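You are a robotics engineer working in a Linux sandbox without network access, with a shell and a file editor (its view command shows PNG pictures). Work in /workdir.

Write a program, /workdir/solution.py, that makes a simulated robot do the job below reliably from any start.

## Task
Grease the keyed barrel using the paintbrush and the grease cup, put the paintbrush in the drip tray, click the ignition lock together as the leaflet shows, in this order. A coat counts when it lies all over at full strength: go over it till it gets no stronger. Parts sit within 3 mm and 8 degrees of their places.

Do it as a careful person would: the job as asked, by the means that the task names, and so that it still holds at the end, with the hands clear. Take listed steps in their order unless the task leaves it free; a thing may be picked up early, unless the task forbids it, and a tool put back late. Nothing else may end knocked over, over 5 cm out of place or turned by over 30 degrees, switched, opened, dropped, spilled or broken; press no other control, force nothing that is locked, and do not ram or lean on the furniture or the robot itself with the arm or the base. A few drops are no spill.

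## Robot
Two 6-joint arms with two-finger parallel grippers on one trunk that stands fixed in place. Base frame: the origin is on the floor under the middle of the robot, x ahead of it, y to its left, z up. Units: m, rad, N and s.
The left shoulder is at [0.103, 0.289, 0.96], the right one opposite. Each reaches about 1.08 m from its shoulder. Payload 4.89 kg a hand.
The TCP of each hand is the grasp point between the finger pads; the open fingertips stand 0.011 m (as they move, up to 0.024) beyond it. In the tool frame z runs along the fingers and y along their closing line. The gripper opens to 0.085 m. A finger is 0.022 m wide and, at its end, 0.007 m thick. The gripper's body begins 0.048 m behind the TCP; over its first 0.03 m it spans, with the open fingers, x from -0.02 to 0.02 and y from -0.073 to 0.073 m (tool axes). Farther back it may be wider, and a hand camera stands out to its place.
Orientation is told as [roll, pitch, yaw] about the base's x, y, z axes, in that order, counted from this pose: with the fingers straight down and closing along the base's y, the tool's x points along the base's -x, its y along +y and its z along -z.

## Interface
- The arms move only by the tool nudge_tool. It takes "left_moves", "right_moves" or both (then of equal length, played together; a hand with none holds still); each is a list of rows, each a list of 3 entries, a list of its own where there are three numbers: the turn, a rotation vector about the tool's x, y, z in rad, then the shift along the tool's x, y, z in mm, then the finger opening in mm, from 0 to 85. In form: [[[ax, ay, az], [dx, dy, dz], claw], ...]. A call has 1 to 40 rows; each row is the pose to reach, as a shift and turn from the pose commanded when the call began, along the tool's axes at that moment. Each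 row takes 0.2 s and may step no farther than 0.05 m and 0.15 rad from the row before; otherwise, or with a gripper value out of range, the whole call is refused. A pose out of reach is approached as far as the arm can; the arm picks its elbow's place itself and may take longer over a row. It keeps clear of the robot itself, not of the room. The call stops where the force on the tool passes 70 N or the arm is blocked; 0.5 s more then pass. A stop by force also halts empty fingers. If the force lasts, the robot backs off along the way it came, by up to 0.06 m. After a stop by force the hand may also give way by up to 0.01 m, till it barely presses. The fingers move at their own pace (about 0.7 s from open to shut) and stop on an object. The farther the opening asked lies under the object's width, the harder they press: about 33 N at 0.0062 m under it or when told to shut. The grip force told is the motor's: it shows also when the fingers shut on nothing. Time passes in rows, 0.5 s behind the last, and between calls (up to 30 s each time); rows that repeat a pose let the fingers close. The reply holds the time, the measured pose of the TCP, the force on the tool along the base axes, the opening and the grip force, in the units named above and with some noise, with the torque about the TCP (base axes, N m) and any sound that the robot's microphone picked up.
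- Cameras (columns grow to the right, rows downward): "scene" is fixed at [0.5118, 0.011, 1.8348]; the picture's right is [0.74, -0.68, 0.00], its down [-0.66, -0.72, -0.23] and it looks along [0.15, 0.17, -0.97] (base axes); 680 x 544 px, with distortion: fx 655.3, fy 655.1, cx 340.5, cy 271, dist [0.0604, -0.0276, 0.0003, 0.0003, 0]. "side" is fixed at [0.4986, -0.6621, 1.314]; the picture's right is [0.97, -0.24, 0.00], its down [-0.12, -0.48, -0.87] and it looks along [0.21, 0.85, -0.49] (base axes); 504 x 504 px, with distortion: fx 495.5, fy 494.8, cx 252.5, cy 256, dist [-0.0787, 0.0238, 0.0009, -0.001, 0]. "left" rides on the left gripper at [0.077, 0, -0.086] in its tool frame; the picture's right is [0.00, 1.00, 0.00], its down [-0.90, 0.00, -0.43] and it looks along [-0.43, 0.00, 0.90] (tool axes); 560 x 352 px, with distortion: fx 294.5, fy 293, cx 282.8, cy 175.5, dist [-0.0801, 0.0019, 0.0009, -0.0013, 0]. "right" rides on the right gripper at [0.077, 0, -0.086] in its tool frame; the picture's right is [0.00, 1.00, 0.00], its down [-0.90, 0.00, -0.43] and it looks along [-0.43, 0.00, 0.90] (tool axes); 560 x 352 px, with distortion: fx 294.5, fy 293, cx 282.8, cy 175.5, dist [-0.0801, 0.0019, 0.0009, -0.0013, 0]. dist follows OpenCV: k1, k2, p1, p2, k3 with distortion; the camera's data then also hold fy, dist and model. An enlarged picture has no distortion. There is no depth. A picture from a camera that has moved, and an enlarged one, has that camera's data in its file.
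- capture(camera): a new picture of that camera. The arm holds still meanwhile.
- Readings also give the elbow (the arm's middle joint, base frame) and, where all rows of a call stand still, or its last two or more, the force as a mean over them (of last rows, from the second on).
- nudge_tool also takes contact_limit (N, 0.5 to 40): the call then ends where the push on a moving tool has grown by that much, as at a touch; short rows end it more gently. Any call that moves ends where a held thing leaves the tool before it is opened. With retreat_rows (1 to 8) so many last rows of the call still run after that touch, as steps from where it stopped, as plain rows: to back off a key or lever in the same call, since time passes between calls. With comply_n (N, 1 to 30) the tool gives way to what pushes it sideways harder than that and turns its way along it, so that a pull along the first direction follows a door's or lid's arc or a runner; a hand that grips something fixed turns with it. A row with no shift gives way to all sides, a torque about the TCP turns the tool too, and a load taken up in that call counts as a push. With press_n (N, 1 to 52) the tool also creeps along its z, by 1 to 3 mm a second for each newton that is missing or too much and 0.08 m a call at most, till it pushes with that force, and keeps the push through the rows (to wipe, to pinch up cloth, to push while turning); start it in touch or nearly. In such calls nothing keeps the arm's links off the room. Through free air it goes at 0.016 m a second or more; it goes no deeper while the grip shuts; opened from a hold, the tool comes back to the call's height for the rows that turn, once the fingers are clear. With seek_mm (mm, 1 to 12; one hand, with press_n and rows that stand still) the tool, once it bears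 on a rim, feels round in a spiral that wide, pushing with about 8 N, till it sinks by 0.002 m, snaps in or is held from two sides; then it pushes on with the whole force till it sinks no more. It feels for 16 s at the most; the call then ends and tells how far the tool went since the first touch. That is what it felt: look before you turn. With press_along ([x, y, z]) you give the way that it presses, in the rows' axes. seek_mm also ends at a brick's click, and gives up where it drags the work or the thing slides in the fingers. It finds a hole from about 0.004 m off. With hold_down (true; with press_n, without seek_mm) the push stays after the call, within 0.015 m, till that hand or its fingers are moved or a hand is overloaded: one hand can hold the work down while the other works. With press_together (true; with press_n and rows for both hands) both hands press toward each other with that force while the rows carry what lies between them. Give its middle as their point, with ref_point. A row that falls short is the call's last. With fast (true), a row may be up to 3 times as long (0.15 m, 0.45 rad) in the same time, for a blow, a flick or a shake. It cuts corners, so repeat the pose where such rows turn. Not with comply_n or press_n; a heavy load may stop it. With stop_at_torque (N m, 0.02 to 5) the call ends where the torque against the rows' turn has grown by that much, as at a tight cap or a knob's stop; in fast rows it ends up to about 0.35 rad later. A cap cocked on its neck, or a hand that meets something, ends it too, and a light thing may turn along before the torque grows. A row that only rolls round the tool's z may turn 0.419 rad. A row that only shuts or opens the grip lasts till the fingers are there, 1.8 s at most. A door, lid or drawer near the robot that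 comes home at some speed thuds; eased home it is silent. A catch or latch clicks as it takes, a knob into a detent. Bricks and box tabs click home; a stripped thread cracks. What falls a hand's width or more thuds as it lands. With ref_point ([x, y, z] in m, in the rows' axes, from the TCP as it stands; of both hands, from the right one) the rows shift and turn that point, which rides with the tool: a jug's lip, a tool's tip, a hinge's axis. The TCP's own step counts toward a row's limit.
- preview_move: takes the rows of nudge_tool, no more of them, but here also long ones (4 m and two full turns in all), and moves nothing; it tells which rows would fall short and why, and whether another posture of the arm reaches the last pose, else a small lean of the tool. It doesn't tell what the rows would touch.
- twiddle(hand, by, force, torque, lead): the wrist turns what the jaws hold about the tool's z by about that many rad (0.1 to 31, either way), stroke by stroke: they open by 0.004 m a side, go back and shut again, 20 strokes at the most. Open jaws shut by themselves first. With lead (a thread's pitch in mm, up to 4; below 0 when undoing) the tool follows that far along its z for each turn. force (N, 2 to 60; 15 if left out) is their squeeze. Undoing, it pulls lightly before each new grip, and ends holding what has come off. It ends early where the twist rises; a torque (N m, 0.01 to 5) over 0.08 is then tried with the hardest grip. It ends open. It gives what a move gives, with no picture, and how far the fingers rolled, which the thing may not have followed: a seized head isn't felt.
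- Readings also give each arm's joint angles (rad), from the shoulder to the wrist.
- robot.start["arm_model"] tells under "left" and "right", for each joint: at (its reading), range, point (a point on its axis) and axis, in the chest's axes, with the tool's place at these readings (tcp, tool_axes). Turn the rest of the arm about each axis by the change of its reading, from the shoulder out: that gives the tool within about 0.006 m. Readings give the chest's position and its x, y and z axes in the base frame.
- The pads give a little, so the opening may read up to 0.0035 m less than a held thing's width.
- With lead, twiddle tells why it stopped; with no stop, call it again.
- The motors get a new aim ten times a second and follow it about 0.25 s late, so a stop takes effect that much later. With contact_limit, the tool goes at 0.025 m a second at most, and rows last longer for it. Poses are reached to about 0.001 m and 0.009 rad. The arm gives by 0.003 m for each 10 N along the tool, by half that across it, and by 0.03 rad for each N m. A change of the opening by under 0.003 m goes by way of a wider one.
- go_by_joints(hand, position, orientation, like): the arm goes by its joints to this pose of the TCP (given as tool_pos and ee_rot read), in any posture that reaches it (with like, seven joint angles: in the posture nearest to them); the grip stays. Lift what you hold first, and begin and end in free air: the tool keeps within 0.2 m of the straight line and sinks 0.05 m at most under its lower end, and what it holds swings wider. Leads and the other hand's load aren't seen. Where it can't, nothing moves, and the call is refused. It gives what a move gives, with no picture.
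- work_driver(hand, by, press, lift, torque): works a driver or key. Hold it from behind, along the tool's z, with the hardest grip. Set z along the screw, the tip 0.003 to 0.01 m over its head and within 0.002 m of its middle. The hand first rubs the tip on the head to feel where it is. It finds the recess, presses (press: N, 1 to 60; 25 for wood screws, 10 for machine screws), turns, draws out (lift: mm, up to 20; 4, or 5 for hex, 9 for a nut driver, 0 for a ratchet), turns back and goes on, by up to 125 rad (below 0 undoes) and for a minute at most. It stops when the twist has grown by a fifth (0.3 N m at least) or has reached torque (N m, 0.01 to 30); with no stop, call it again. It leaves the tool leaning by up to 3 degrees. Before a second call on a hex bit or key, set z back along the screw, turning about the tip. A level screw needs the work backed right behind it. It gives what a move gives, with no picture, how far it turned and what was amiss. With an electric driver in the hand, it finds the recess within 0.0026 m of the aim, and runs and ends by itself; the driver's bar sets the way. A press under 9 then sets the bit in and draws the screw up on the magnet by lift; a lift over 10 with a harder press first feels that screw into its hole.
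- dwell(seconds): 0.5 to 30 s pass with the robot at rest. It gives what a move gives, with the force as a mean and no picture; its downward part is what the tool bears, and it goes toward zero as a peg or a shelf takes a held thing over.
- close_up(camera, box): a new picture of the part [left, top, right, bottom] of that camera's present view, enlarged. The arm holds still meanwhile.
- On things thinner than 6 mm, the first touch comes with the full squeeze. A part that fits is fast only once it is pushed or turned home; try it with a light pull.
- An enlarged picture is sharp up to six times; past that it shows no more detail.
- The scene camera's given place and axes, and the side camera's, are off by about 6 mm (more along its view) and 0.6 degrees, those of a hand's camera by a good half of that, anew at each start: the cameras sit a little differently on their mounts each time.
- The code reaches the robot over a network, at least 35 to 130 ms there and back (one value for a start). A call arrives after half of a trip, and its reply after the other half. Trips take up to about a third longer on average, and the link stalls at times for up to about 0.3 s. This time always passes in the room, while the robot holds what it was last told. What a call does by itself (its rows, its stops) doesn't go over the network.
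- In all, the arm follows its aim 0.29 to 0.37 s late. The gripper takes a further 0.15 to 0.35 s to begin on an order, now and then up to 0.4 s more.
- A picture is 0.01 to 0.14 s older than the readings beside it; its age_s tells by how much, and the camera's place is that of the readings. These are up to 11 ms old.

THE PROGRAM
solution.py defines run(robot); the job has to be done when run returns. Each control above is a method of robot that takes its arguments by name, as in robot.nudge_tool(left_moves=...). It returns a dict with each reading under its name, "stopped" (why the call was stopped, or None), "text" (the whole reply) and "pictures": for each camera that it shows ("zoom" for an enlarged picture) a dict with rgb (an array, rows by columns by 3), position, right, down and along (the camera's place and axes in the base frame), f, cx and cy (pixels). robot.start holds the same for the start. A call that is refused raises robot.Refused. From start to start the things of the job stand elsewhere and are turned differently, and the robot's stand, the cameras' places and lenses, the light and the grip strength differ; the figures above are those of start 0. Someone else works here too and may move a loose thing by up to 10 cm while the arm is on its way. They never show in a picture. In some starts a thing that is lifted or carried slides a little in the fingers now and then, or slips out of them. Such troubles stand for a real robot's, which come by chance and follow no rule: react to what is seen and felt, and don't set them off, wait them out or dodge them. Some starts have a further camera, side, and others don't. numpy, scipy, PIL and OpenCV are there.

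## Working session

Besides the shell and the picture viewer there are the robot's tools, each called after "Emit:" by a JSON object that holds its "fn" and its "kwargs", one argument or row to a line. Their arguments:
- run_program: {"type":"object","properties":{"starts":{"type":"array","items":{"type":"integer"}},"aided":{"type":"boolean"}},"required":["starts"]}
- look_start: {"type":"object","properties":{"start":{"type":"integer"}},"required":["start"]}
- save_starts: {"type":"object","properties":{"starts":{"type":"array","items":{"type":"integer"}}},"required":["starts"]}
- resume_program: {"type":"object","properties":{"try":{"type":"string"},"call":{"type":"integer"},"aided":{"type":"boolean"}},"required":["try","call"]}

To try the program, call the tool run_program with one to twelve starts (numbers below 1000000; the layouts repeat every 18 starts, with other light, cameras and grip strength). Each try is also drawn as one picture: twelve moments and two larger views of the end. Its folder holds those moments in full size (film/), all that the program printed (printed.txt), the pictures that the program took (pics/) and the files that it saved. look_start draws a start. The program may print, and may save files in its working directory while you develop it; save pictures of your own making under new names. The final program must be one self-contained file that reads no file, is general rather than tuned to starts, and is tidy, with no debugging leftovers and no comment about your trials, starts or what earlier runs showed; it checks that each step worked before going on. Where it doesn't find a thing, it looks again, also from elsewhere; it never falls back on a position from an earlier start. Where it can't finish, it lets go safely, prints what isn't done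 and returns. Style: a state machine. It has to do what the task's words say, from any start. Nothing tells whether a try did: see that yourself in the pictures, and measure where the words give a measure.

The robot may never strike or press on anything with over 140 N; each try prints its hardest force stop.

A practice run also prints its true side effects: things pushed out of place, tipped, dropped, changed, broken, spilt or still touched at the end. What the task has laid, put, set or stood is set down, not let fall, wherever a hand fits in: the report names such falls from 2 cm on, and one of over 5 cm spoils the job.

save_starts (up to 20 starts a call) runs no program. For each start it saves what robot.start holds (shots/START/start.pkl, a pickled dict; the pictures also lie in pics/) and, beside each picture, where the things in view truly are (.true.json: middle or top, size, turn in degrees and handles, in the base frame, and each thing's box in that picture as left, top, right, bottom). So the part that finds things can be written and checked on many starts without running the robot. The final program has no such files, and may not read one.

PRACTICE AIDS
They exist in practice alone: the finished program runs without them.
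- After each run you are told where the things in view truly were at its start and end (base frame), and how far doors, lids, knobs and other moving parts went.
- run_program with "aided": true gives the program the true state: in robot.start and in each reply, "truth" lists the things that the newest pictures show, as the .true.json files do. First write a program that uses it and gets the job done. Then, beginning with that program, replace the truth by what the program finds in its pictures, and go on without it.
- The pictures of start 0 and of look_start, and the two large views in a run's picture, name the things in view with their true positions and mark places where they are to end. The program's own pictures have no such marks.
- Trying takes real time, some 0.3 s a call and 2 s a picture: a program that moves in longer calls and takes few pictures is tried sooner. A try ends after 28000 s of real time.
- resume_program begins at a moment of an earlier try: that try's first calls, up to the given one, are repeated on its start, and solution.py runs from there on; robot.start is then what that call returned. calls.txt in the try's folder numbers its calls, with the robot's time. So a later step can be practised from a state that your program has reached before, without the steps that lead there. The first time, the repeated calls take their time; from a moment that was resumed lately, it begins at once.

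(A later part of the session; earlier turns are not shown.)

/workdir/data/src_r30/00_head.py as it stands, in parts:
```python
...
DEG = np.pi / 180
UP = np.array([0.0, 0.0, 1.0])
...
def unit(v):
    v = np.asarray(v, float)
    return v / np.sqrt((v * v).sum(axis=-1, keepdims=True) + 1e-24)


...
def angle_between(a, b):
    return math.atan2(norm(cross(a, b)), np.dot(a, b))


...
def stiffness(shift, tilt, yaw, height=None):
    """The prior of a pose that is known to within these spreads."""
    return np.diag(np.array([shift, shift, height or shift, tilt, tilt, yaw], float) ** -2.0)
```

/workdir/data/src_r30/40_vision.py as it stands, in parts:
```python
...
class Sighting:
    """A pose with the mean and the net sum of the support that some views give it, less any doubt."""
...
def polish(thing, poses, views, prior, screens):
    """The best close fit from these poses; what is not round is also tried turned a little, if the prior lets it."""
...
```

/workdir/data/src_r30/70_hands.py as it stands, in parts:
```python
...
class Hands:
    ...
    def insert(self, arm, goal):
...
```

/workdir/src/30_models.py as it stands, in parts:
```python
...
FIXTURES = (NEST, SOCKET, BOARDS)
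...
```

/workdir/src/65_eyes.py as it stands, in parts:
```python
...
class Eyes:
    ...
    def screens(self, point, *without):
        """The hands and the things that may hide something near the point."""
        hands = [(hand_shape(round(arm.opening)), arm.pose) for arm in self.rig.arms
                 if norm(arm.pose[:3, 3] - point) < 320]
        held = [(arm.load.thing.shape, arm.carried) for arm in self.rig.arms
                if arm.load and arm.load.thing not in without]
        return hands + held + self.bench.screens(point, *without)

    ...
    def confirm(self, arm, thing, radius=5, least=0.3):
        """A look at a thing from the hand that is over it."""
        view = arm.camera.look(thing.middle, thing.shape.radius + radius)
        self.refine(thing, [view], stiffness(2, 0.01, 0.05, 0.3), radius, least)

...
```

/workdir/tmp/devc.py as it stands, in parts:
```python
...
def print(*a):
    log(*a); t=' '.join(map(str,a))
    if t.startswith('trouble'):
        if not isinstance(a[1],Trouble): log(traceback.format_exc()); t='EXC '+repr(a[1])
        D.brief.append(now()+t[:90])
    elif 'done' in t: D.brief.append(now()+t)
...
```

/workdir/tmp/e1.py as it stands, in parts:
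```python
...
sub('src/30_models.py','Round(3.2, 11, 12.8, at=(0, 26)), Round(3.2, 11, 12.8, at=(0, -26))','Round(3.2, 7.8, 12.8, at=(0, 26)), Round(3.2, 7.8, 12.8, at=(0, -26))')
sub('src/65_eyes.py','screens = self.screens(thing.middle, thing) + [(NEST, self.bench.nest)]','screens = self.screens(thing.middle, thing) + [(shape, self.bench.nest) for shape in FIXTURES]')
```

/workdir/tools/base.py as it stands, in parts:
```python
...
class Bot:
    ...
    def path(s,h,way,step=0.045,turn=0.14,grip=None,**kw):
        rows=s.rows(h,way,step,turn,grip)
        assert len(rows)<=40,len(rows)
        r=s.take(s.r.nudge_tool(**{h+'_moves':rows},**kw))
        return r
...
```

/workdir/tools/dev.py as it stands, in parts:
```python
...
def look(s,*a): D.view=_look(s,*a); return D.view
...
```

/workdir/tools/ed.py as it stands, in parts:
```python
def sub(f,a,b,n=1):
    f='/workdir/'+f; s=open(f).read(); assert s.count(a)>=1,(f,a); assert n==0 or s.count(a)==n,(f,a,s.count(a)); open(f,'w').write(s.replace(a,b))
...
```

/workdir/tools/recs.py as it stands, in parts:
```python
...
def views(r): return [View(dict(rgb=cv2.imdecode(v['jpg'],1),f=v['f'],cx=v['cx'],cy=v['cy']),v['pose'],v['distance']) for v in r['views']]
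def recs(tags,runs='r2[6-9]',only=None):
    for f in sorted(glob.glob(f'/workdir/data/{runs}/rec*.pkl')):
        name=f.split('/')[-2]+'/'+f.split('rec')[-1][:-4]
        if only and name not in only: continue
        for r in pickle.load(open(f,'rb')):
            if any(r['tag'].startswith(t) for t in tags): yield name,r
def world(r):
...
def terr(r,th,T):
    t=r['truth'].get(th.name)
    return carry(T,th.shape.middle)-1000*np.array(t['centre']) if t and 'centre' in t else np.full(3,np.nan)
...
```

```bash
cd /workdir; export OMP_NUM_THREADS=1; cat > tmp/t71.py <<'EOF'
exec(open('/workdir/tools/recs.py').read())
rows=[]
for name,r in recs(['ref_'],runs='r[23][0789]'):
    if len(r['views'])!=1 or 'known' not in r: continue
    b,E,th=world(r); vs=views(r); g=r['guess']; th.pose=g
    if th.name in('paintbrush','grease cup'): continue
    el=math.asin(unit(vs[0].eye-th.middle)[2])/DEG
    if el>42: continue
    sc=E.screens(th.middle,th)+[(s,b.nest) for s in FIXTURES]
    s=Sighting(th.shape,r['pose'],vs,sc).score
    p=polish(th,[g],vs,stiffness(2, 0.01, 0.05, 0.3),sc)
    rows.append((el,name,r['n'],th.name,s,p.score,terr(r,th,g),terr(r,th,r['pose']),terr(r,th,p.pose)))
rows.sort(key=lambda x:x[0])
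for x in rows[:70]: print(f'{x[0]:.0f}',*x[1:4],f's{x[4]:.2f} p{x[5]:.2f}',*x[6:])
print(len(rows))
EOF
time python3 tmp/t71.py
```

```text
10 r30/3 141 switch base s0.75 p0.75 [-0.4  0.2  0.1] [-1.5  0.2 -0.1] [-1.5  0.2 -0.1]
19 r29/51 312 ignition housing s0.01 p-0.03 [ -41.9 -158.3    1.2] [ -67.2 -159.7    1.2] [ -42.6 -158.6    1.2]
22 r30/6 537 face cap s0.59 p0.55 [-0.2  0.9 -0.5] [ 1.4 -5.6 -0.5] [ 0.7  1.7 -0.4]
23 r30/6 507 face cap s0.44 p0.40 [-0.   0.8 -0.3] [10.4 -1.  -0.3] [-1.   0.6 -0.4]
23 r30/6 357 face cap s0.47 p0.37 [-0.2  0.8 -0.4] [ 6.9  6.8 -0.5] [-0.4  0.6 -0.4]
23 r30/6 597 face cap s0.47 p0.35 [-0.1  0.8 -0.5] [ 7.1  7.5 -0.5] [-0.8  0.9 -0.5]
23 r30/6 372 face cap s0.58 p0.38 [-0.1  0.8 -0.1] [ 7.1 -0.1 -0.1] [-1.   1.2 -0.1]
24 r30/6 567 face cap s0.48 p0.44 [-0.   0.6 -0.5] [ 7.1  7.4 -0.5] [-0.3  0.1 -0.5]
24 r30/6 417 face cap s0.44 p0.37 [ 0.   0.9 -0.4] [ 7.5  7.8 -0.4] [-0.7  1.1 -0.4]
25 r30/4 226 ignition housing s0.00 p-0.00 [-11.3 -32.9   3.9] [-27.  -20.4   4. ] [-10.8 -32.7   3.9]
27 r30/12 438 ignition housing s0.01 p-0.05 [   7.9 -310.3    4.8] [ -16.5 -303.9    4.8] [   8.8 -310.     4.9]
27 r30/13 333 face cap s0.58 p0.58 [-0.7  0.1  1. ] [-1.8 -0.   1. ] [-1.8  0.   1. ]
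30 r30/6 552 face cap s0.49 p0.35 [ 0.1  0.8 -0.9] [10.7 -2.  -0.9] [ 0.3  0.5 -0.9]
32 r30/6 402 face cap s0.47 p0.42 [ 0.   0.8 -0.6] [ 9.2 -0.7 -0.6] [-0.1  0.4 -0.6]
32 r30/6 447 face cap s0.46 p0.42 [ 0.1  0.8 -0.7] [ 9.2 -0.6 -0.7] [-0.   0.2 -0.7]
32 r30/6 522 face cap s0.48 p0.38 [ 0.1  0.9 -0.3] [ 9.7 -0.3 -0.3] [-0.5  0.5 -0.3]
32 r30/6 462 face cap s0.45 p0.38 [-0.   0.6 -0.6] [ 8.4 -0.2 -0.6] [-0.5  0.5 -0.6]
32 r30/6 477 face cap s0.52 p0.41 [ 0.   0.8 -0.7] [13.3  0.2 -0.7] [-0.1  0.3 -0.7]
32 r30/6 387 face cap s0.43 p0.39 [ 0.1  0.7 -0.7] [ 8.7  0.1 -0.8] [ 0.1  0.1 -0.7]
32 r30/6 582 face cap s0.48 p0.41 [-0.1  0.5 -0.6] [10.2  0.1 -0.6] [-0.3  0.3 -0.6]
32 r30/6 492 face cap s0.47 p0.40 [ 0.   0.7 -0.7] [12.9  0.5 -0.7] [ 0.2 -0.  -0.7]
32 r30/6 432 face cap s0.49 p0.40 [-0.   0.8 -0.5] [13.   0.2 -0.4] [-0.   0.4 -0.5]
36 r30/17 457 ignition housing s0.11 p0.00 [  42.2 -181.3    1.2] [  22.7 -188.5    1.2] [  42.4 -181.2    1.2]
37 r30/17 291 ignition housing s0.08 p-0.01 [  44.1 -174.4   -2.6] [  26.3 -186.6   -2.6] [  43.6 -174.4   -2.7]
38 r30/3 313 face cap s0.79 p0.79 [0.6 0.  0.6] [-0.4 -0.2  0.7] [-0.4 -0.2  0.7]
39 r29/38 309 face cap s0.82 p0.82 [ 0.1  0.2 -0.3] [-0.3  0.5 -0.2] [-0.3  0.5 -0.2]
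40 r29/38 249 detent ring s0.83 p0.83 [ 0.4  0.1 -0.9] [ 0.6  0.3 -0.8] [ 0.6  0.3 -0.8]
41 r28/26 261 detent ring s0.81 p0.81 [0.5 0.3 0.4] [0.6 1.  0.3] [0.5 1.  0.3]
41 r27/5 180 keyed barrel s0.64 p0.64 [ 0.5  0.1 -0. ] [-0.1 -0.2  0.1] [-0.1 -0.2  0. ]
41 r27/11 89 keyed barrel s0.64 p0.64 [-0.6 -0.3  0.7] [-1.5 -0.5  0.7] [-1.4 -0.5  0.7]
42 r27/13 359 keyed barrel s0.56 p0.55 [-0.4  0.2  0.7] [-1.2 -0.4  0.6] [-1.3 -0.3  0.6]
42 r27/11 462 keyed barrel s0.63 p0.63 [-0.5  0.2  0.4] [-1.  -0.3  0.4] [-1.1 -0.3  0.4]
32
real	0m9.774s
user	0m8.189s
sys	0m1.128s
```

```bash
cd /workdir; export OMP_NUM_THREADS=1; cat > tmp/e2.py <<'EOF'
import sys; sys.path.insert(0,'/workdir/tools')
from ed import *
sub('src/65_eyes.py','''        """A look at a thing from the hand that is over it."""
        view = arm.camera.look(thing.middle, thing.shape.radius + radius)
''','''        """A look at a thing from the hand that is over it; a grazing view only tells that it is still there."""
        view = arm.camera.look(thing.middle, thing.shape.radius + radius)
        if angle_between(view.eye - thing.middle, UP) > 55 * DEG:
            radius, least = 0, 0.25
''')
EOF
python3 tmp/e2.py; tools/build.sh tools/dev.py; rm -rf data/src_r31; cp -r src data/src_r31
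```

```text
(no output)
```

Emit:
{"fn": "run_program", "kwargs": {
  "starts": [54,56,57,59,62,63,64,65,66,68,69,70]
}}

```text
start 54: the program ran to its end; ended at 915 s after 422 calls; force stops 0; side effects: none; picture: runs/031_start54/film.png
truly, at the start (base frame, m): paintbrush middle [0.641, 0.006, 0.765], turned 90.0 degrees; keyed barrel middle [0.819, 0.29, 0.778], turned 135.0 degrees; grease cup middle [0.761, -0.115, 0.766], turned 47.0 degrees; drip tray top [0.868, -0.007, 0.744], turned -90.0 degrees; switch base middle [0.582, -0.072, 0.752], turned -4.0 degrees; contact rotor middle [0.643, 0.351, 0.749], turned -116.0 degrees; detent ring middle [0.758, 0.38, 0.744], turned 26.0 degrees; ignition housing middle [0.762, 0.227, 0.769], turned 152.0 degrees; face cap middle [0.685, 0.088, 0.745], turned 173.0 degrees
truly, at the end (base frame, m): paintbrush middle [0.865, -0.006, 0.748], turned 90.0 degrees; keyed barrel middle [0.766, 0.082, 0.808], turned -90.0 degrees; grease cup middle [0.761, -0.115, 0.766], turned 47.0 degrees; drip tray top [0.869, -0.007, 0.744], turned -90.0 degrees; switch base middle [0.759, 0.082, 0.762], turned -90.0 degrees; contact rotor middle [0.766, 0.083, 0.773], turned -137.0 degrees; detent ring middle [0.766, 0.083, 0.778], turned -108.0 degrees; ignition housing middle [0.766, 0.083, 0.79], turned 90.0 degrees; face cap middle [0.766, 0.082, 0.808], turned -162.0 degrees
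 209.9 #82  trouble: the keyed barrel slipped out of the left hand
 914.4 #422 the job is done cpu 164s calls 422

start 56: the program ran to its end; ended at 865 s after 379 calls; force stops 0; side effects: none; picture: runs/031_start56/film.png
truly, at the start (base frame, m): paintbrush middle [0.691, -0.144, 0.765], turned 90.0 degrees; keyed barrel middle [0.647, 0.075, 0.77], turned -141.0 degrees; grease cup middle [0.808, -0.236, 0.766], turned -142.0 degrees; drip tray top [0.931, -0.12, 0.744], turned 93.0 degrees; switch base middle [0.655, 0.233, 0.752], turned 49.0 degrees; contact rotor middle [0.924, 0.086, 0.749], turned 7.0 degrees; detent ring middle [0.863, 0.218, 0.75], turned -159.0 degrees; ignition housing middle [0.822, 0.125, 0.769], turned 179.0 degrees; face cap middle [0.666, -0.165, 0.752], turned 18.0 degrees
truly, at the end (base frame, m): paintbrush middle [0.934, -0.119, 0.748], turned 93.0 degrees; keyed barrel middle [0.816, -0.066, 0.808], turned -88.0 degrees; grease cup middle [0.808, -0.236, 0.766], turned -142.0 degrees; drip tray top [0.93, -0.12, 0.744], turned 93.0 degrees; switch base middle [0.809, -0.067, 0.762], turned -88.0 degrees; contact rotor middle [0.816, -0.066, 0.773], turned 0.0 degrees; detent ring middle [0.817, -0.066, 0.778], turned 139.0 degrees; ignition housing middle [0.816, -0.066, 0.79], turned -88.0 degrees; face cap middle [0.816, -0.066, 0.808], turned 32.0 degrees
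 864.6 #379 the job is done cpu 153s calls 379

start 57: the program ran to its end; ended at 2300 s after 945 calls; force stops 0; side effects: ig barrel is still touched; ig brush is still touched; picture: runs/031_start57/film.png
truly, at the start (base frame, m): paintbrush middle [0.691, 0.006, 0.765], turned 90.0 degrees; keyed barrel middle [0.933, 0.249, 0.77], turned -116.0 degrees; grease cup middle [0.806, -0.107, 0.766], turned -90.0 degrees; drip tray top [0.918, -0.007, 0.744], turned -90.0 degrees; switch base middle [0.638, -0.019, 0.752], turned -167.0 degrees; contact rotor middle [0.832, -0.057, 0.751], turned -8.0 degrees; detent ring middle [0.639, 0.188, 0.744], turned 150.0 degrees; ignition housing middle [0.659, 0.306, 0.761], turned 52.0 degrees; face cap middle [0.76, 0.106, 0.751], turned -177.0 degrees
truly, at the end (base frame, m): paintbrush middle [0.687, 0.114, 0.811], turned 47.0 degrees; keyed barrel middle [0.781, 0.213, 0.827], turned 177.0 degrees; grease cup middle [0.806, -0.107, 0.766], turned -90.0 degrees; drip tray top [0.918, -0.007, 0.744], turned -90.0 degrees; switch base middle [0.638, -0.019, 0.752], turned -167.0 degrees; contact rotor middle [0.832, -0.057, 0.751], turned -8.0 degrees; detent ring middle [0.639, 0.188, 0.744], turned 150.0 degrees; ignition housing middle [0.659, 0.306, 0.761], turned 52.0 degrees; face cap middle [0.76, 0.106, 0.751], turned -177.0 degrees; black lever middle [0.916, 0.401, 0.759], turned -90.0 degrees; drip tray middle [0.918, -0.007, 0.747], turned -90.0 degrees; red lever middle [0.978, 0.401, 0.759], turned -90.0 degrees; white lever middle [0.916, 0.477, 0.759], turned -90.0 degrees; blue lever middle [1.04, 0.401, 0.759], turned -90.0 degrees; green lever middle [0.978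, 0.477, 0.759], turned -90.0 degrees; lever key middle [1.086, 0.393, 0.784], turned -90.0 degrees
 301.3 #112 trouble: the keyed barrel slipped out of the left hand
 467.4 #187 trouble: the keyed barrel slipped out of the left hand
 643.9 #261 trouble: the keyed barrel slipped out of the left hand
 795.3 #328 trouble: the keyed barrel slipped out of the left hand
 900.5 #370 trouble: the keyed barrel slipped out of the left hand
1194.1 #483 trouble: the keyed barrel slipped out of the left hand
1417.2 #575 trouble: the keyed barrel slipped out of the left hand
1645.3 #671 trouble: the keyed barrel slipped out of the left hand
1862.7 #759 trouble: the keyed barrel slipped out of the left hand
2098.5 #855 trouble: the keyed barrel slipped out of the left hand
TIME LIMIT cpu 408s calls 945

start 59: the program ran to its end; ended at 1341 s after 595 calls; force stops 0; side effects: none; picture: runs/031_start59/film.png
truly, at the start (base frame, m): paintbrush middle [0.641, -0.094, 0.765], turned 90.0 degrees; keyed barrel middle [0.756, -0.008, 0.764], turned -9.0 degrees; grease cup middle [0.724, -0.212, 0.766], turned -95.0 degrees; drip tray top [0.865, -0.105, 0.744], turned -91.0 degrees; switch base middle [0.733, 0.107, 0.76], turned 58.0 degrees; contact rotor middle [0.792, -0.097, 0.751], turned -1.0 degrees; detent ring middle [0.596, 0.084, 0.744], turned -12.0 degrees; ignition housing middle [0.619, 0.267, 0.761], turned -175.0 degrees; face cap middle [0.884, 0.164, 0.745], turned 9.0 degrees
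truly, at the end (base frame, m): paintbrush middle [0.862, -0.104, 0.747], turned 89.0 degrees; keyed barrel middle [0.766, -0.017, 0.808], turned 87.0 degrees; grease cup middle [0.724, -0.212, 0.766], turned -95.0 degrees; drip tray top [0.865, -0.105, 0.744], turned -91.0 degrees; switch base middle [0.758, -0.017, 0.762], turned -92.0 degrees; contact rotor middle [0.765, -0.017, 0.773], turned 54.0 degrees; detent ring middle [0.765, -0.017, 0.778], turned -48.0 degrees; ignition housing middle [0.766, -0.017, 0.79], turned 87.0 degrees; face cap middle [0.766, -0.017, 0.808], turned -46.0 degrees
 203.0 #76  trouble: the keyed barrel slipped out of the left hand
 522.1 #203 trouble: the keyed barrel slipped out of the left hand
 896.8 #364 trouble: the switch base is no longer where it was
1340.2 #595 the job is done cpu 273s calls 595

start 62: the program ran to its end; ended at 887 s after 420 calls; force stops 0; side effects: none; picture: runs/031_start62/film.png
truly, at the start (base frame, m): paintbrush middle [0.491, -0.044, 0.765], turned 90.0 degrees; keyed barrel middle [0.722, 0.178, 0.77], turned -37.0 degrees; grease cup middle [0.586, -0.142, 0.766], turned -65.0 degrees; drip tray top [0.724, -0.045, 0.744], turned -89.0 degrees; switch base middle [0.563, 0.096, 0.761], turned 68.0 degrees; contact rotor middle [0.454, 0.209, 0.749], turned 153.0 degrees; detent ring middle [0.657, 0.086, 0.75], turned -118.0 degrees; ignition housing middle [0.471, 0.298, 0.761], turned 175.0 degrees; face cap middle [0.632, -0.026, 0.755], turned 134.0 degrees
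truly, at the end (base frame, m): paintbrush middle [0.73, -0.043, 0.747], turned 90.0 degrees; keyed barrel middle [0.616, 0.034, 0.808], turned -89.0 degrees; grease cup middle [0.586, -0.142, 0.766], turned -65.0 degrees; drip tray top [0.725, -0.045, 0.744], turned -89.0 degrees; switch base middle [0.608, 0.034, 0.762], turned -90.0 degrees; contact rotor middle [0.616, 0.034, 0.773], turned 135.0 degrees; detent ring middle [0.615, 0.034, 0.778], turned -150.0 degrees; ignition housing middle [0.616, 0.034, 0.79], turned 90.0 degrees; face cap middle [0.616, 0.034, 0.808], turned -149.0 degrees; white lever middle [0.716, 0.427, 0.759], turned -90.0 degrees
 886.5 #420 the job is done cpu 164s calls 420

start 63: the program ran to its end; ended at 2226 s after 933 calls; force stops 0; side effects: none; picture: runs/031_start63/film.png
truly, at the start (base frame, m): paintbrush middle [0.691, -0.094, 0.765], turned 90.0 degrees; keyed barrel middle [0.883, 0.173, 0.778], turned -76.0 degrees; grease cup middle [0.773, -0.21, 0.766], turned -23.0 degrees; drip tray top [0.918, -0.107, 0.744], turned -90.0 degrees; switch base middle [0.681, 0.205, 0.752], turned 2.0 degrees; contact rotor middle [0.836, -0.096, 0.751], turned 7.0 degrees; detent ring middle [0.729, -0.028, 0.744], turned -132.0 degrees; ignition housing middle [0.634, 0.087, 0.761], turned 157.0 degrees; face cap middle [0.769, 0.237, 0.749], turned 29.0 degrees
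truly, at the end (base frame, m): paintbrush middle [0.915, -0.12, 0.747], turned -90.0 degrees; keyed barrel middle [0.782, 0.098, 0.778], turned 135.0 degrees; grease cup middle [0.773, -0.21, 0.766], turned -23.0 degrees; drip tray top [0.918, -0.117, 0.744], turned -91.0 degrees; switch base middle [0.809, -0.017, 0.762], turned -90.0 degrees; contact rotor middle [0.817, -0.017, 0.773], turned 92.0 degrees; detent ring middle [0.817, -0.018, 0.778], turned -119.0 degrees; ignition housing middle [0.817, -0.018, 0.79], turned 89.0 degrees; face cap middle [0.769, 0.237, 0.749], turned 29.0 degrees
 485.6 #176 trouble: the keyed barrel slipped out of the left hand
 983.0 #416 trouble: the right hand did not get hold of the face cap
1080.4 #458 trouble: the right hand did not get hold of the face cap
1166.8 #492 trouble: the face cap is no longer where it was
1295.4 #546 trouble: the face cap is no longer where it was
1446.0 #613 trouble: the face cap has moved
1479.0 #634 trouble: the right hand did not get hold of the face cap
1568.6 #671 trouble: the face cap is no longer where it was
1715.6 #731 trouble: the right hand did not get hold of the face cap
1874.7 #790 trouble: the face cap is no longer where it was
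1963.9 #826 trouble: the face cap is no longer where it was
2104.5 #883 trouble: the face cap is no longer where it was
2210.8 #927 trouble: the face cap is no longer where it was
2226.2 #933 not done: fitting the face cap; fitting the keyed barrel cpu 490s calls 933

start 64: the program ran to its end; ended at 1322 s after 576 calls; force stops 0; side effects: none; picture: runs/031_start64/film.png
truly, at the start (base frame, m): paintbrush middle [0.741, -0.044, 0.765], turned 90.0 degrees; keyed barrel middle [0.753, 0.115, 0.77], turned 2.0 degrees; grease cup middle [0.838, -0.165, 0.766], turned -89.0 degrees; drip tray top [0.986, -0.068, 0.744], turned -82.0 degrees; switch base middle [0.673, 0.058, 0.752], turned 145.0 degrees; contact rotor middle [0.736, 0.236, 0.749], turned 7.0 degrees; detent ring middle [0.797, 0.073, 0.744], turned -126.0 degrees; ignition housing middle [1.004, 0.186, 0.761], turned 13.0 degrees; face cap middle [0.879, -0.046, 0.752], turned -144.0 degrees
truly, at the end (base frame, m): paintbrush middle [1.002, -0.07, 0.747], turned 99.0 degrees; keyed barrel middle [0.865, 0.033, 0.808], turned -90.0 degrees; grease cup middle [0.838, -0.165, 0.766], turned -89.0 degrees; drip tray top [0.982, -0.069, 0.744], turned -81.0 degrees; switch base middle [0.858, 0.033, 0.762], turned -91.0 degrees; contact rotor middle [0.865, 0.033, 0.773], turned -3.0 degrees; detent ring middle [0.865, 0.033, 0.778], turned -169.0 degrees; ignition housing middle [0.865, 0.033, 0.79], turned 90.0 degrees; face cap middle [0.865, 0.033, 0.808], turned -104.0 degrees
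 277.7 #100 trouble: the keyed barrel slipped out of the left hand
 618.1 #234 trouble: the keyed barrel slipped out of the left hand
1321.3 #576 the job is done cpu 210s calls 576

start 65: the program ran to its end; ended at 1021 s after 459 calls; force stops 0; side effects: none; picture: runs/031_start65/film.png
truly, at the start (base frame, m): paintbrush middle [0.641, -0.044, 0.765], turned 90.0 degrees; keyed barrel middle [0.834, 0.059, 0.757], turned 161.0 degrees; grease cup middle [0.741, -0.149, 0.766], turned 166.0 degrees; drip tray top [0.867, -0.06, 0.744], turned -92.0 degrees; switch base middle [0.729, 0.353, 0.752], turned 125.0 degrees; contact rotor middle [0.9, 0.172, 0.749], turned -13.0 degrees; detent ring middle [0.649, 0.141, 0.744], turned 4.0 degrees; ignition housing middle [0.688, 0.0, 0.761], turned 81.0 degrees; face cap middle [0.671, 0.223, 0.749], turned -117.0 degrees
truly, at the end (base frame, m): paintbrush middle [0.867, -0.059, 0.747], turned 88.0 degrees; keyed barrel middle [0.766, 0.032, 0.808], turned 93.0 degrees; grease cup middle [0.741, -0.149, 0.766], turned 166.0 degrees; drip tray top [0.868, -0.06, 0.744], turned -92.0 degrees; switch base middle [0.759, 0.032, 0.762], turned -89.0 degrees; contact rotor middle [0.766, 0.032, 0.773], turned -28.0 degrees; detent ring middle [0.766, 0.032, 0.778], turned 7.0 degrees; ignition housing middle [0.766, 0.033, 0.79], turned 93.0 degrees; face cap middle [0.766, 0.032, 0.808], turned 171.0 degrees
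 708.7 #286 trouble: the contact rotor is no longer where it was
1020.1 #459 the job is done cpu 210s calls 459

start 66: the program ran to its end; ended at 1334 s after 647 calls; force stops 0; side effects: none; picture: runs/031_start66/film.png
truly, at the start (base frame, m): paintbrush middle [0.691, 0.056, 0.765], turned 90.0 degrees; keyed barrel middle [0.649, 0.227, 0.77], turned 120.0 degrees; grease cup middle [0.813, -0.065, 0.766], turned -90.0 degrees; drip tray top [0.924, 0.041, 0.744], turned -94.0 degrees; switch base middle [0.658, 0.422, 0.752], turned 119.0 degrees; contact rotor middle [0.628, 0.071, 0.749], turned 129.0 degrees; detent ring middle [0.844, 0.195, 0.753], turned 173.0 degrees; ignition housing middle [0.934, 0.258, 0.761], turned 105.0 degrees; face cap middle [0.824, 0.438, 0.745], turned -21.0 degrees
truly, at the end (base frame, m): paintbrush middle [0.926, 0.043, 0.747], turned 87.0 degrees; keyed barrel middle [0.817, 0.133, 0.808], turned -91.0 degrees; grease cup middle [0.813, -0.065, 0.766], turned -90.0 degrees; drip tray top [0.921, 0.041, 0.744], turned -92.0 degrees; switch base middle [0.809, 0.133, 0.762], turned -90.0 degrees; contact rotor middle [0.817, 0.133, 0.773], turned 127.0 degrees; detent ring middle [0.817, 0.133, 0.778], turned -58.0 degrees; ignition housing middle [0.817, 0.133, 0.79], turned 90.0 degrees; face cap middle [0.817, 0.133, 0.808], turned -26.0 degrees
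 316.1 #127 trouble: the keyed barrel slipped out of the left hand
 406.9 #172 trouble: the keyed barrel slipped out of the left hand
 617.8 #257 trouble: the keyed barrel has swung in the fingers
 726.5 #312 trouble: the keyed barrel slipped out of the left hand
 808.8 #353 trouble: the keyed barrel slipped out of the left hand
1333.4 #647 the job is done cpu 227s calls 647

start 68: the program ran to its end; ended at 2070 s after 955 calls; force stops 0; side effects: none; picture: runs/031_start68/film.png
truly, at the start (base frame, m): paintbrush middle [0.741, -0.044, 0.765], turned 90.0 degrees; keyed barrel middle [0.679, 0.184, 0.77], turned 23.0 degrees; grease cup middle [0.841, -0.158, 0.766], turned 78.0 degrees; drip tray top [0.968, -0.057, 0.744], turned -90.0 degrees; switch base middle [0.734, 0.279, 0.752], turned 85.0 degrees; contact rotor middle [0.996, 0.164, 0.749], turned 130.0 degrees; detent ring middle [0.949, 0.256, 0.748], turned 0.0 degrees; ignition housing middle [0.874, 0.184, 0.769], turned -78.0 degrees; face cap middle [0.735, 0.167, 0.745], turned 0.0 degrees
truly, at the end (base frame, m): paintbrush middle [0.976, -0.054, 0.748], turned 91.0 degrees; keyed barrel middle [0.866, 0.033, 0.808], turned 91.0 degrees; grease cup middle [0.841, -0.158, 0.766], turned 78.0 degrees; drip tray top [0.964, -0.057, 0.744], turned -89.0 degrees; switch base middle [0.858, 0.033, 0.762], turned -89.0 degrees; contact rotor middle [0.866, 0.034, 0.773], turned 144.0 degrees; detent ring middle [0.866, 0.034, 0.778], turned 46.0 degrees; ignition housing middle [0.866, 0.033, 0.79], turned -89.0 degrees; face cap middle [0.866, 0.033, 0.808], turned 90.0 degrees
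 292.8 #114 trouble: the keyed barrel slipped out of the left hand
 366.2 #148 trouble: the keyed barrel slipped out of the left hand
 412.9 #169 trouble: the keyed barrel slipped out of the left hand
 533.6 #224 trouble: the keyed barrel slipped out of the left hand
 683.9 #287 trouble: the keyed barrel slipped out of the left hand
 957.8 #407 trouble: the keyed barrel slipped out of the left hand
1021.0 #432 trouble: the keyed barrel is no longer where it was
1380.0 #573 trouble: the keyed barrel slipped out of the left hand
2069.8 #955 the job is done cpu 368s calls 955

start 69: the program ran to its end; ended at 912 s after 463 calls; force stops 0; side effects: none; picture: runs/031_start69/film.png
truly, at the start (base frame, m): paintbrush middle [0.591, 0.006, 0.765], turned 90.0 degrees; keyed barrel middle [0.674, 0.126, 0.78], turned 31.0 degrees; grease cup middle [0.706, -0.092, 0.766], turned 34.0 degrees; drip tray top [0.861, 0.029, 0.744], turned -87.0 degrees; switch base middle [0.692, 0.424, 0.752], turned -145.0 degrees; contact rotor middle [0.572, 0.235, 0.749], turned 48.0 degrees; detent ring middle [0.723, 0.352, 0.744], turned -30.0 degrees; ignition housing middle [0.845, 0.254, 0.761], turned -84.0 degrees; face cap middle [0.682, 0.26, 0.753], turned -135.0 degrees
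truly, at the end (base frame, m): paintbrush middle [0.863, 0.026, 0.748], turned 91.0 degrees; keyed barrel middle [0.716, 0.082, 0.808], turned -92.0 degrees; grease cup middle [0.706, -0.092, 0.766], turned 34.0 degrees; drip tray top [0.861, 0.029, 0.744], turned -87.0 degrees; switch base middle [0.708, 0.082, 0.762], turned -91.0 degrees; contact rotor middle [0.715, 0.082, 0.773], turned 27.0 degrees; detent ring middle [0.715, 0.082, 0.778], turned -73.0 degrees; ignition housing middle [0.716, 0.082, 0.79], turned -91.0 degrees; face cap middle [0.716, 0.082, 0.808], turned -134.0 degrees
 911.2 #463 the job is done cpu 143s calls 463

start 70: the program ran to its end; ended at 939 s after 461 calls; force stops 0; side effects: none; picture: runs/031_start70/film.png
truly, at the start (base frame, m): paintbrush middle [0.641, -0.094, 0.765], turned 90.0 degrees; keyed barrel middle [0.586, -0.191, 0.77], turned 143.0 degrees; grease cup middle [0.762, -0.186, 0.766], turned -69.0 degrees; drip tray top [0.882, -0.112, 0.744], turned -90.0 degrees; switch base middle [0.896, 0.167, 0.752], turned 8.0 degrees; contact rotor middle [0.637, 0.118, 0.749], turned -79.0 degrees; detent ring middle [0.581, 0.008, 0.744], turned -166.0 degrees; ignition housing middle [0.834, 0.09, 0.769], turned 37.0 degrees; face cap middle [0.587, 0.106, 0.745], turned 5.0 degrees
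truly, at the end (base frame, m): paintbrush middle [0.888, -0.109, 0.747], turned 90.0 degrees; keyed barrel middle [0.766, -0.017, 0.808], turned 88.0 degrees; grease cup middle [0.762, -0.186, 0.766], turned -69.0 degrees; drip tray top [0.883, -0.112, 0.744], turned -90.0 degrees; switch base middle [0.758, -0.017, 0.762], turned -91.0 degrees; contact rotor middle [0.765, -0.017, 0.773], turned -98.0 degrees; detent ring middle [0.765, -0.017, 0.778], turned -168.0 degrees; ignition housing middle [0.766, -0.017, 0.79], turned 88.0 degrees; face cap middle [0.766, -0.017, 0.808], turned -14.0 degrees
 938.4 #461 the job is done cpu 155s calls 461
```

```bash
cd /workdir; mkdir -p data/r31; for d in runs/031_start*; do s=${d##*start}; cp $d/log.txt data/r31/log$s.txt; cp $d/rec.pkl data/r31/rec$s.pkl; cp $d/calls.txt data/r31/calls$s.txt; done; sed -n 18,140p data/r31/log57.txt | cut -c1-210
```

```text
 256.3 #97     inspect face cap [75.4 31.9 23.2] t111 y90 s0.00 raw0.56 guess[85.6  9.9 27. ] 
 267.3 #101    inspect face cap [-53.1  22.9   6.7] t25 y-57 s0.88 raw0.88 guess[-56.4  21.8  14.7] 
 284.5 #105    inspect keyed barrel [117.1 165.9   0.1] t0 y154 s0.64 raw0.64 guess[115.9 164.5  29.3] 
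 284.5 #105    284 s  TAKE_BARREL
 284.5 #105    grip keyed barrel left c0.0 w6.4 a0 z40 lean0 goal [-34.6 130.1   8. ] t0 y-180
 293.2 #107    refine keyed barrel [117.3 165.7   0.1] t0 y154 s0.62 d[ 0.2 -0.2  0. ][ 0.1  0.  -0.7] 
 299.9 #111    gripped w=6.3 f=36
 301.3 #112  trouble: the keyed barrel slipped out of the left hand
 301.3 #112    301 s  RECOVER
 302.0 #113      ~ ['stopped in row 1 (left hand): the held thing left the tool; the commanded pose is now the measured one']
 302.0 #113     eased [117.5 164.3 105.9] F[ 0.  -0.1 -0.2]
 303.4 #114     eased [-104.4 -190.1  247.1] F[-0.2  0.  -0.5]
 303.4 #114    303 s  SURVEY
 328.2 #126    inspect face cap [ 100.  -247.1   30.3] t92 y180 s0.42 raw0.43 guess[  85.5 -216.5   17.4] 
 340.4 #130    inspect face cap [92.6 53.2 24.9] t91 y172 s0.45 raw0.45 guess[84.9 34.6 17.6] 
 351.6 #134    inspect face cap [-53.1  22.9   6.3] t25 y0 s0.87 raw0.87 guess[-55.5  22.9  11.7] 
 360.9 #138    inspect keyed barrel [123.9 182.8   5.6] t84 y77 s0.56 raw0.56 guess[ 91.5 183.9  18. ] 
 360.9 #138    scores [0.62, 0.71, 0.56, 0.49, 0.29, 0.7, 0.39, 0.06]
 360.9 #138    361 s  TAKE_BARREL
 360.9 #138    grip keyed barrel left c4.7 w13.6 a65 z18 lean19 goal [-34.6 130.1   8. ] t0 y-180
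 375.0 #140    refine keyed barrel [123.7 182.9   5.7] t84 y77 s0.58 d[-0.3  0.   0. ][-0.  -0.1  0.3] 
 383.6 #146    gripped w=14.5 f=38
 392.9 #149     feel left free [-34.2 129.9  15.4] t0 y-180 F[ 0.4  0.7 -0.3] left [-0.4  0.2  0.5]
 398.4 #152    weigh keyed barrel [-33.9 130.   16.1] t1 y-180 s0.59 v2 tool d[ 0.5 -0.4 -0.2][0.5 1.3 0.4] 
 402.0 #155     lined up [-34.7 129.7  16. ] t0 y-180 goal [-34.6 130.1   8. ] t0 y-180
 404.6 #156      ~ ['stopped in row 10 (left hand): the force on the tool changed by as much as was asked; the commanded pose now l']
 404.6 #156     feel left touched [-35.1 130.    9.1] t0 y-180 F[ 0.6 -1.1  0.2] left [  0.4   0.  -11.1]
 404.6 #156     let go left w=14.5
 427.9 #166    inspect keyed barrel [-35.4 130.7   8.5] t0 y3 s0.67 raw0.67 guess[-35.  130.1  38.5] 
 427.9 #166    grip keyed barrel left c0.0 w6.4 a0 z40 lean0 goal [-34.6 130.1   8. ] t0 y0
 434.5 #168    refine keyed barrel [-35.7 130.9   8.6] t0 y1 s0.72 d[-0.3  0.2  0. ][ 0.1  0.1 -1.5] 
 443.1 #174    gripped w=6.1 f=37
 444.4 #175    444 s  TAKE_BRUSH
 444.4 #175    grip paintbrush right c4.7 w8.0 a60 z100 lean30 goal [106.5  41.4  22.5] t90 y-0
 453.4 #179    refine paintbrush [-124.3   52.2   24.5] t89 y-0 s0.70 d[ 0.2 -0.9  0. ][-0.2 -0.  -0.1] 
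 462.0 #185    gripped w=8.3 f=38
 463.4 #186    463 s  GREASE
 463.4 #186    spot [-34.6 130.1  70. ]
 467.4 #187      ~ ['stopped in row 14 (left hand): the held thing left the tool; the commanded pose is now the measured one']
 467.4 #187  trouble: the keyed barrel slipped out of the left hand
 467.4 #187    467 s  RECOVER
 468.8 #188     eased [-35.2 130.4 116.2] F[ 0.3 -0.5 -0.4]
 470.1 #189     eased [-125.    52.6   65.7] t90 y-0 F[ 0.4 -0.5 -0.7]
 473.5 #191     feel right free [-125.    41.5   40.6] t90 y-0 F[0.9 0.4 0.3] left [0.5 0.9 0.5]
 474.5 #192     lined up [-125.4   42.8   41. ] t90 y0 goal [-124.9   42.4   25. ] t90 y-0
 478.6 #193      ~ ['stopped in row 17 (right hand): the force on the tool changed by as much as was asked; the commanded pose now ']
 478.6 #193     feel right touched [-125.7   42.4   26. ] t90 y0 F[0.4 0.6 0.6] left [  0.3  -0.  -11. ]
 478.6 #193     let go right w=8.3
 482.6 #196    483 s  SURVEY
 510.1 #210    inspect face cap [  98.6 -246.6   26.4] t87 y177 s0.46 raw0.46 guess[  85.5 -216.6   17.4] 
 521.8 #214    inspect face cap [63.4 31.9 19.5] t73 y90 s0.00 raw0.54 guess[84.9 34.7 17.6] 
 532.5 #218    inspect face cap [-53.2  22.9   6.7] t25 y-0 s0.87 raw0.87 guess[-55.4  22.9  11.3] 
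 548.6 #222    inspect keyed barrel [-35.1 131.3   8.9] t0 y44 s0.65 raw0.65 guess[-35.4 130.   37.4] 
 548.6 #222    scores [0.62, 0.71, 0.57, 0.49, 0.28, 0.7, 0.39, 0.06]
 548.6 #222    549 s  TAKE_BARREL
 548.6 #222    grip keyed barrel left c0.1 w6.4 a0 z40 lean0 goal [-34.6 130.1   8. ] t0 y0
 555.4 #224    refine keyed barrel [-35.5 131.1   8.9] t0 y45 s0.70 d[-0.4 -0.2  0. ][0.  0.  1.7] 
 563.0 #229    gripped w=6.3 f=36
 564.4 #230    564 s  TAKE_BRUSH
 564.4 #230    grip paintbrush right c4.7 w8.0 a60 z84 lean30 goal [106.5  41.4  22.5] t90 y-0
 571.6 #232    refine paintbrush [-124.5   42.3   25.1] t90 y-0 s0.67 d[ 0.4 -0.1  0. ][-0.2  0.  -0.2] 
 580.1 #238    gripped w=7.6 f=38
 581.7 #239    582 s  GREASE
 581.7 #239    spot [-34.6 130.1  70. ]
 590.9 #242    refine grease cup [  -9.9 -189.5   -0.1] t0 y0 s0.53 d[-0.6  0.6  0.1][-0.1 -0.   0. ] 
 595.6 #244     feel right free [ -10.9 -190.    45.4] t18 y43 F[-0.1 -0.1  0. ] left [0.6 0.5 0.5]
 598.0 #245      ~ ['stopped in row 9 (right hand): the force on the tool changed by as much as was asked; the commanded pose now l']
 598.0 #245     feel right touched [  -9.4 -189.5   39.1] t18 y44 F[-0.1  0.   0.7] left [ -0.8   0.1 -13.2]
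 608.4 #251    weigh keyed barrel [-35.4 130.1  52.5] t0 y114 s0.68 v2 tool d[-0.1  0.5 -0.8][-0.4  0.   0. ] 
 608.4 #251    weigh paintbrush [-49.7 115.3  72.8] t91 y-44 s0.54 v2 tool d[-1.   0.  -1.6][ 0.1 -0.3  0. ] 
 622.8 #256     press 1 {'rows': 40} [-39.4 124.9  69.2] t90 y-44 F[-1.4 -1.4 -0.6]
 625.6 #257     press 1 {'rows': 10, 'hold_down': True} [-39.5 124.8  69.3] t90 y-44 F[-0.8 -0.4 -0.8]
 643.9 #261      ~ ['stopped in row 13 (left hand): the held thing left the tool; the commanded pose is now the measured one']
 643.9 #261  trouble: the keyed barrel slipped out of the left hand
 643.9 #261    644 s  RECOVER
 645.2 #262     eased [-35.  130.4 110.9] F[ 0.7 -0.1 -0.6]
 646.5 #263     eased [-79.9  81.3  69.8] t90 y-44 F[-0.8  0.2  0.2]
 651.8 #265     feel right free [-124.8   43.2   41.3] t90 y-0 F[0.7 0.5 0.2] left [ 0.1 -0.9 -0.3]
 652.8 #266     lined up [-124.9   42.    40.6] t90 y-0 goal [-124.9   42.4   25. ] t90 y-0
 656.9 #267      ~ ['stopped in row 18 (right hand): the force on the tool changed by as much as was asked; the commanded pose now ']
 656.9 #267     feel right touched [-124.5   41.9   24.9] t90 y-0 F[0.1 0.2 0.8] left [-0.4  0.4 -9.8]
 656.9 #267     let go right w=7.6
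 661.4 #270    661 s  SURVEY
 688.2 #284    inspect face cap [  92.1 -233.    22.8] t97 y175 s0.44 raw0.44 guess[  85.5 -216.5   17.4] 
 701.9 #290    inspect face cap [75.  31.3 23.1] t112 y90 s0.00 raw0.52 guess[84.9 34.6 17.6] 
 712.7 #294    inspect face cap [-53.2  22.9   6.3] t25 y-57 s0.87 raw0.87 guess[-55.5  22.9  11.7] 
 728.4 #298    inspect keyed barrel [-35.  130.    8.9] t1 y-130 s0.62 raw0.62 guess[-35.5 128.8  37.4] 
 728.4 #298    scores [0.62, 0.7, 0.57, 0.49, 0.29, 0.69, 0.39, 0.06]
 728.4 #298    728 s  TAKE_BARREL
 728.4 #298    grip keyed barrel left c0.1 w6.4 a0 z40 lean1 goal [-34.6 130.1   8. ] t0 y-180
 735.6 #300    refine keyed barrel [-35.5 129.9   8.9] t0 y-128 s0.68 d[-0.6 -0.2  0. ][0.1 0.  2.1] 
 744.6 #306    gripped w=6.5 f=37
 746.1 #307    746 s  TAKE_BRUSH
 746.1 #307    grip paintbrush right c4.7 w8.0 a60 z84 lean30 goal [106.5  41.4  22.5] t90 y-0
 753.0 #309    refine paintbrush [-124.5   42.5   25.1] t90 y-0 s0.64 d[0.4 0.2 0. ][-0.2  0.  -0.2] 
 761.4 #315    gripped w=7.5 f=38
 763.0 #316    763 s  GREASE
 763.0 #316    spot [-34.6 130.1  70. ]
 775.5 #322    weigh keyed barrel [-34.  129.1  53. ] t0 y114 s0.59 v2 tool d[-0.9  0.5 -1.1][-0.4 -0.5 -0. ] 
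 775.5 #322    weigh paintbrush [-50.7 114.2  71.8] t91 y-44 s0.49 v2 tool d[-1.  -0.9 -1.8][ 0.4 -1.2  0.1] 
 789.1 #326     press 1 {'rows': 40} [-39.8 125.1  70.6] t90 y-44 F[-1.2 -1.6 -0.5]
 791.9 #327     press 1 {'rows': 10, 'hold_down': True} [-39.9 125.2  70.6] t90 y-44 F[-1.1 -1.7  0.1]
 795.3 #328      ~ ['stopped in row 15 (left hand): the held thing left the tool; the commanded pose is now the measured one']
 795.3 #328  trouble: the keyed barrel slipped out of the left hand
 795.3 #328    795 s  RECOVER
 796.9 #329     eased [-34.4 129.3 122.6] F[-0.9  0.3  0.6]
 798.2 #330     eased [-38.6 126.8  70.1] t90 y-43 F[ 0.4 -0.1  0.1]
 808.8 #333     feel right free [-125.6   42.6   41.5] t90 y-0 F[ 0.1  0.7 -0.3] left [ 1.1 -0.2 -0.5]
 810.7 #335     lined up [-125.    42.4   41.4] t90 y0 goal [-124.9   42.4   25. ] t90 y-0
 815.2 #336      ~ ['stopped in row 19 (right hand): the force on the tool changed by as much as was asked; the commanded pose now ']
 815.2 #336     feel right touched [-125.    42.    25.2] t90 y0 F[ 0.4  0.3 -0.7] left [ -0.1   0.4 -10.4]
 815.2 #336     let go right w=7.1
 818.8 #339    819 s  SURVEY
 838.7 #350    inspect face cap [  82.9 -214.2   16.6] t96 y-90 s0.47 raw0.47 guess[  85.5 -216.6   17.4] 
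 850.6 #354    inspect face cap [92.6 53.9 19.3] t97 y-175 s0.47 raw0.47 guess[84.9 34.9 17.6] 
 861.7 #358    inspect face cap [-53.1  22.8   6.5] t25 y-100 s0.87 raw0.87 guess[-55.5  22.9  11.3] 
 871.3 #362    inspect keyed barrel [-43.6 158.7  19.2] t94 y-92 s0.57 raw0.57 guess[-73.6 155.2  18. ] 
 871.3 #362    scores [0.62, 0.71, 0.57, 0.49, 0.29, 0.7, 0.39, 0.06]
 871.3 #362    871 s  TAKE_BARREL
 871.3 #362    grip keyed barrel left c4.2 w13.6 a65 z17 lean29 goal [-34.6 130.1   8. ] t0 y23
 889.3 #364    refine keyed barrel [-45.1 158.5  19.2] t94 y-92 s0.57 d[-1.5 -0.2 -0. ][ 0.  -0.2 -0.2] 
 896.1 #368    gripped w=14.5 f=38
 900.5 #370      ~ ['stopped in row 10 (left hand): the held thing left the tool; the commanded pose is now the measured one']
```

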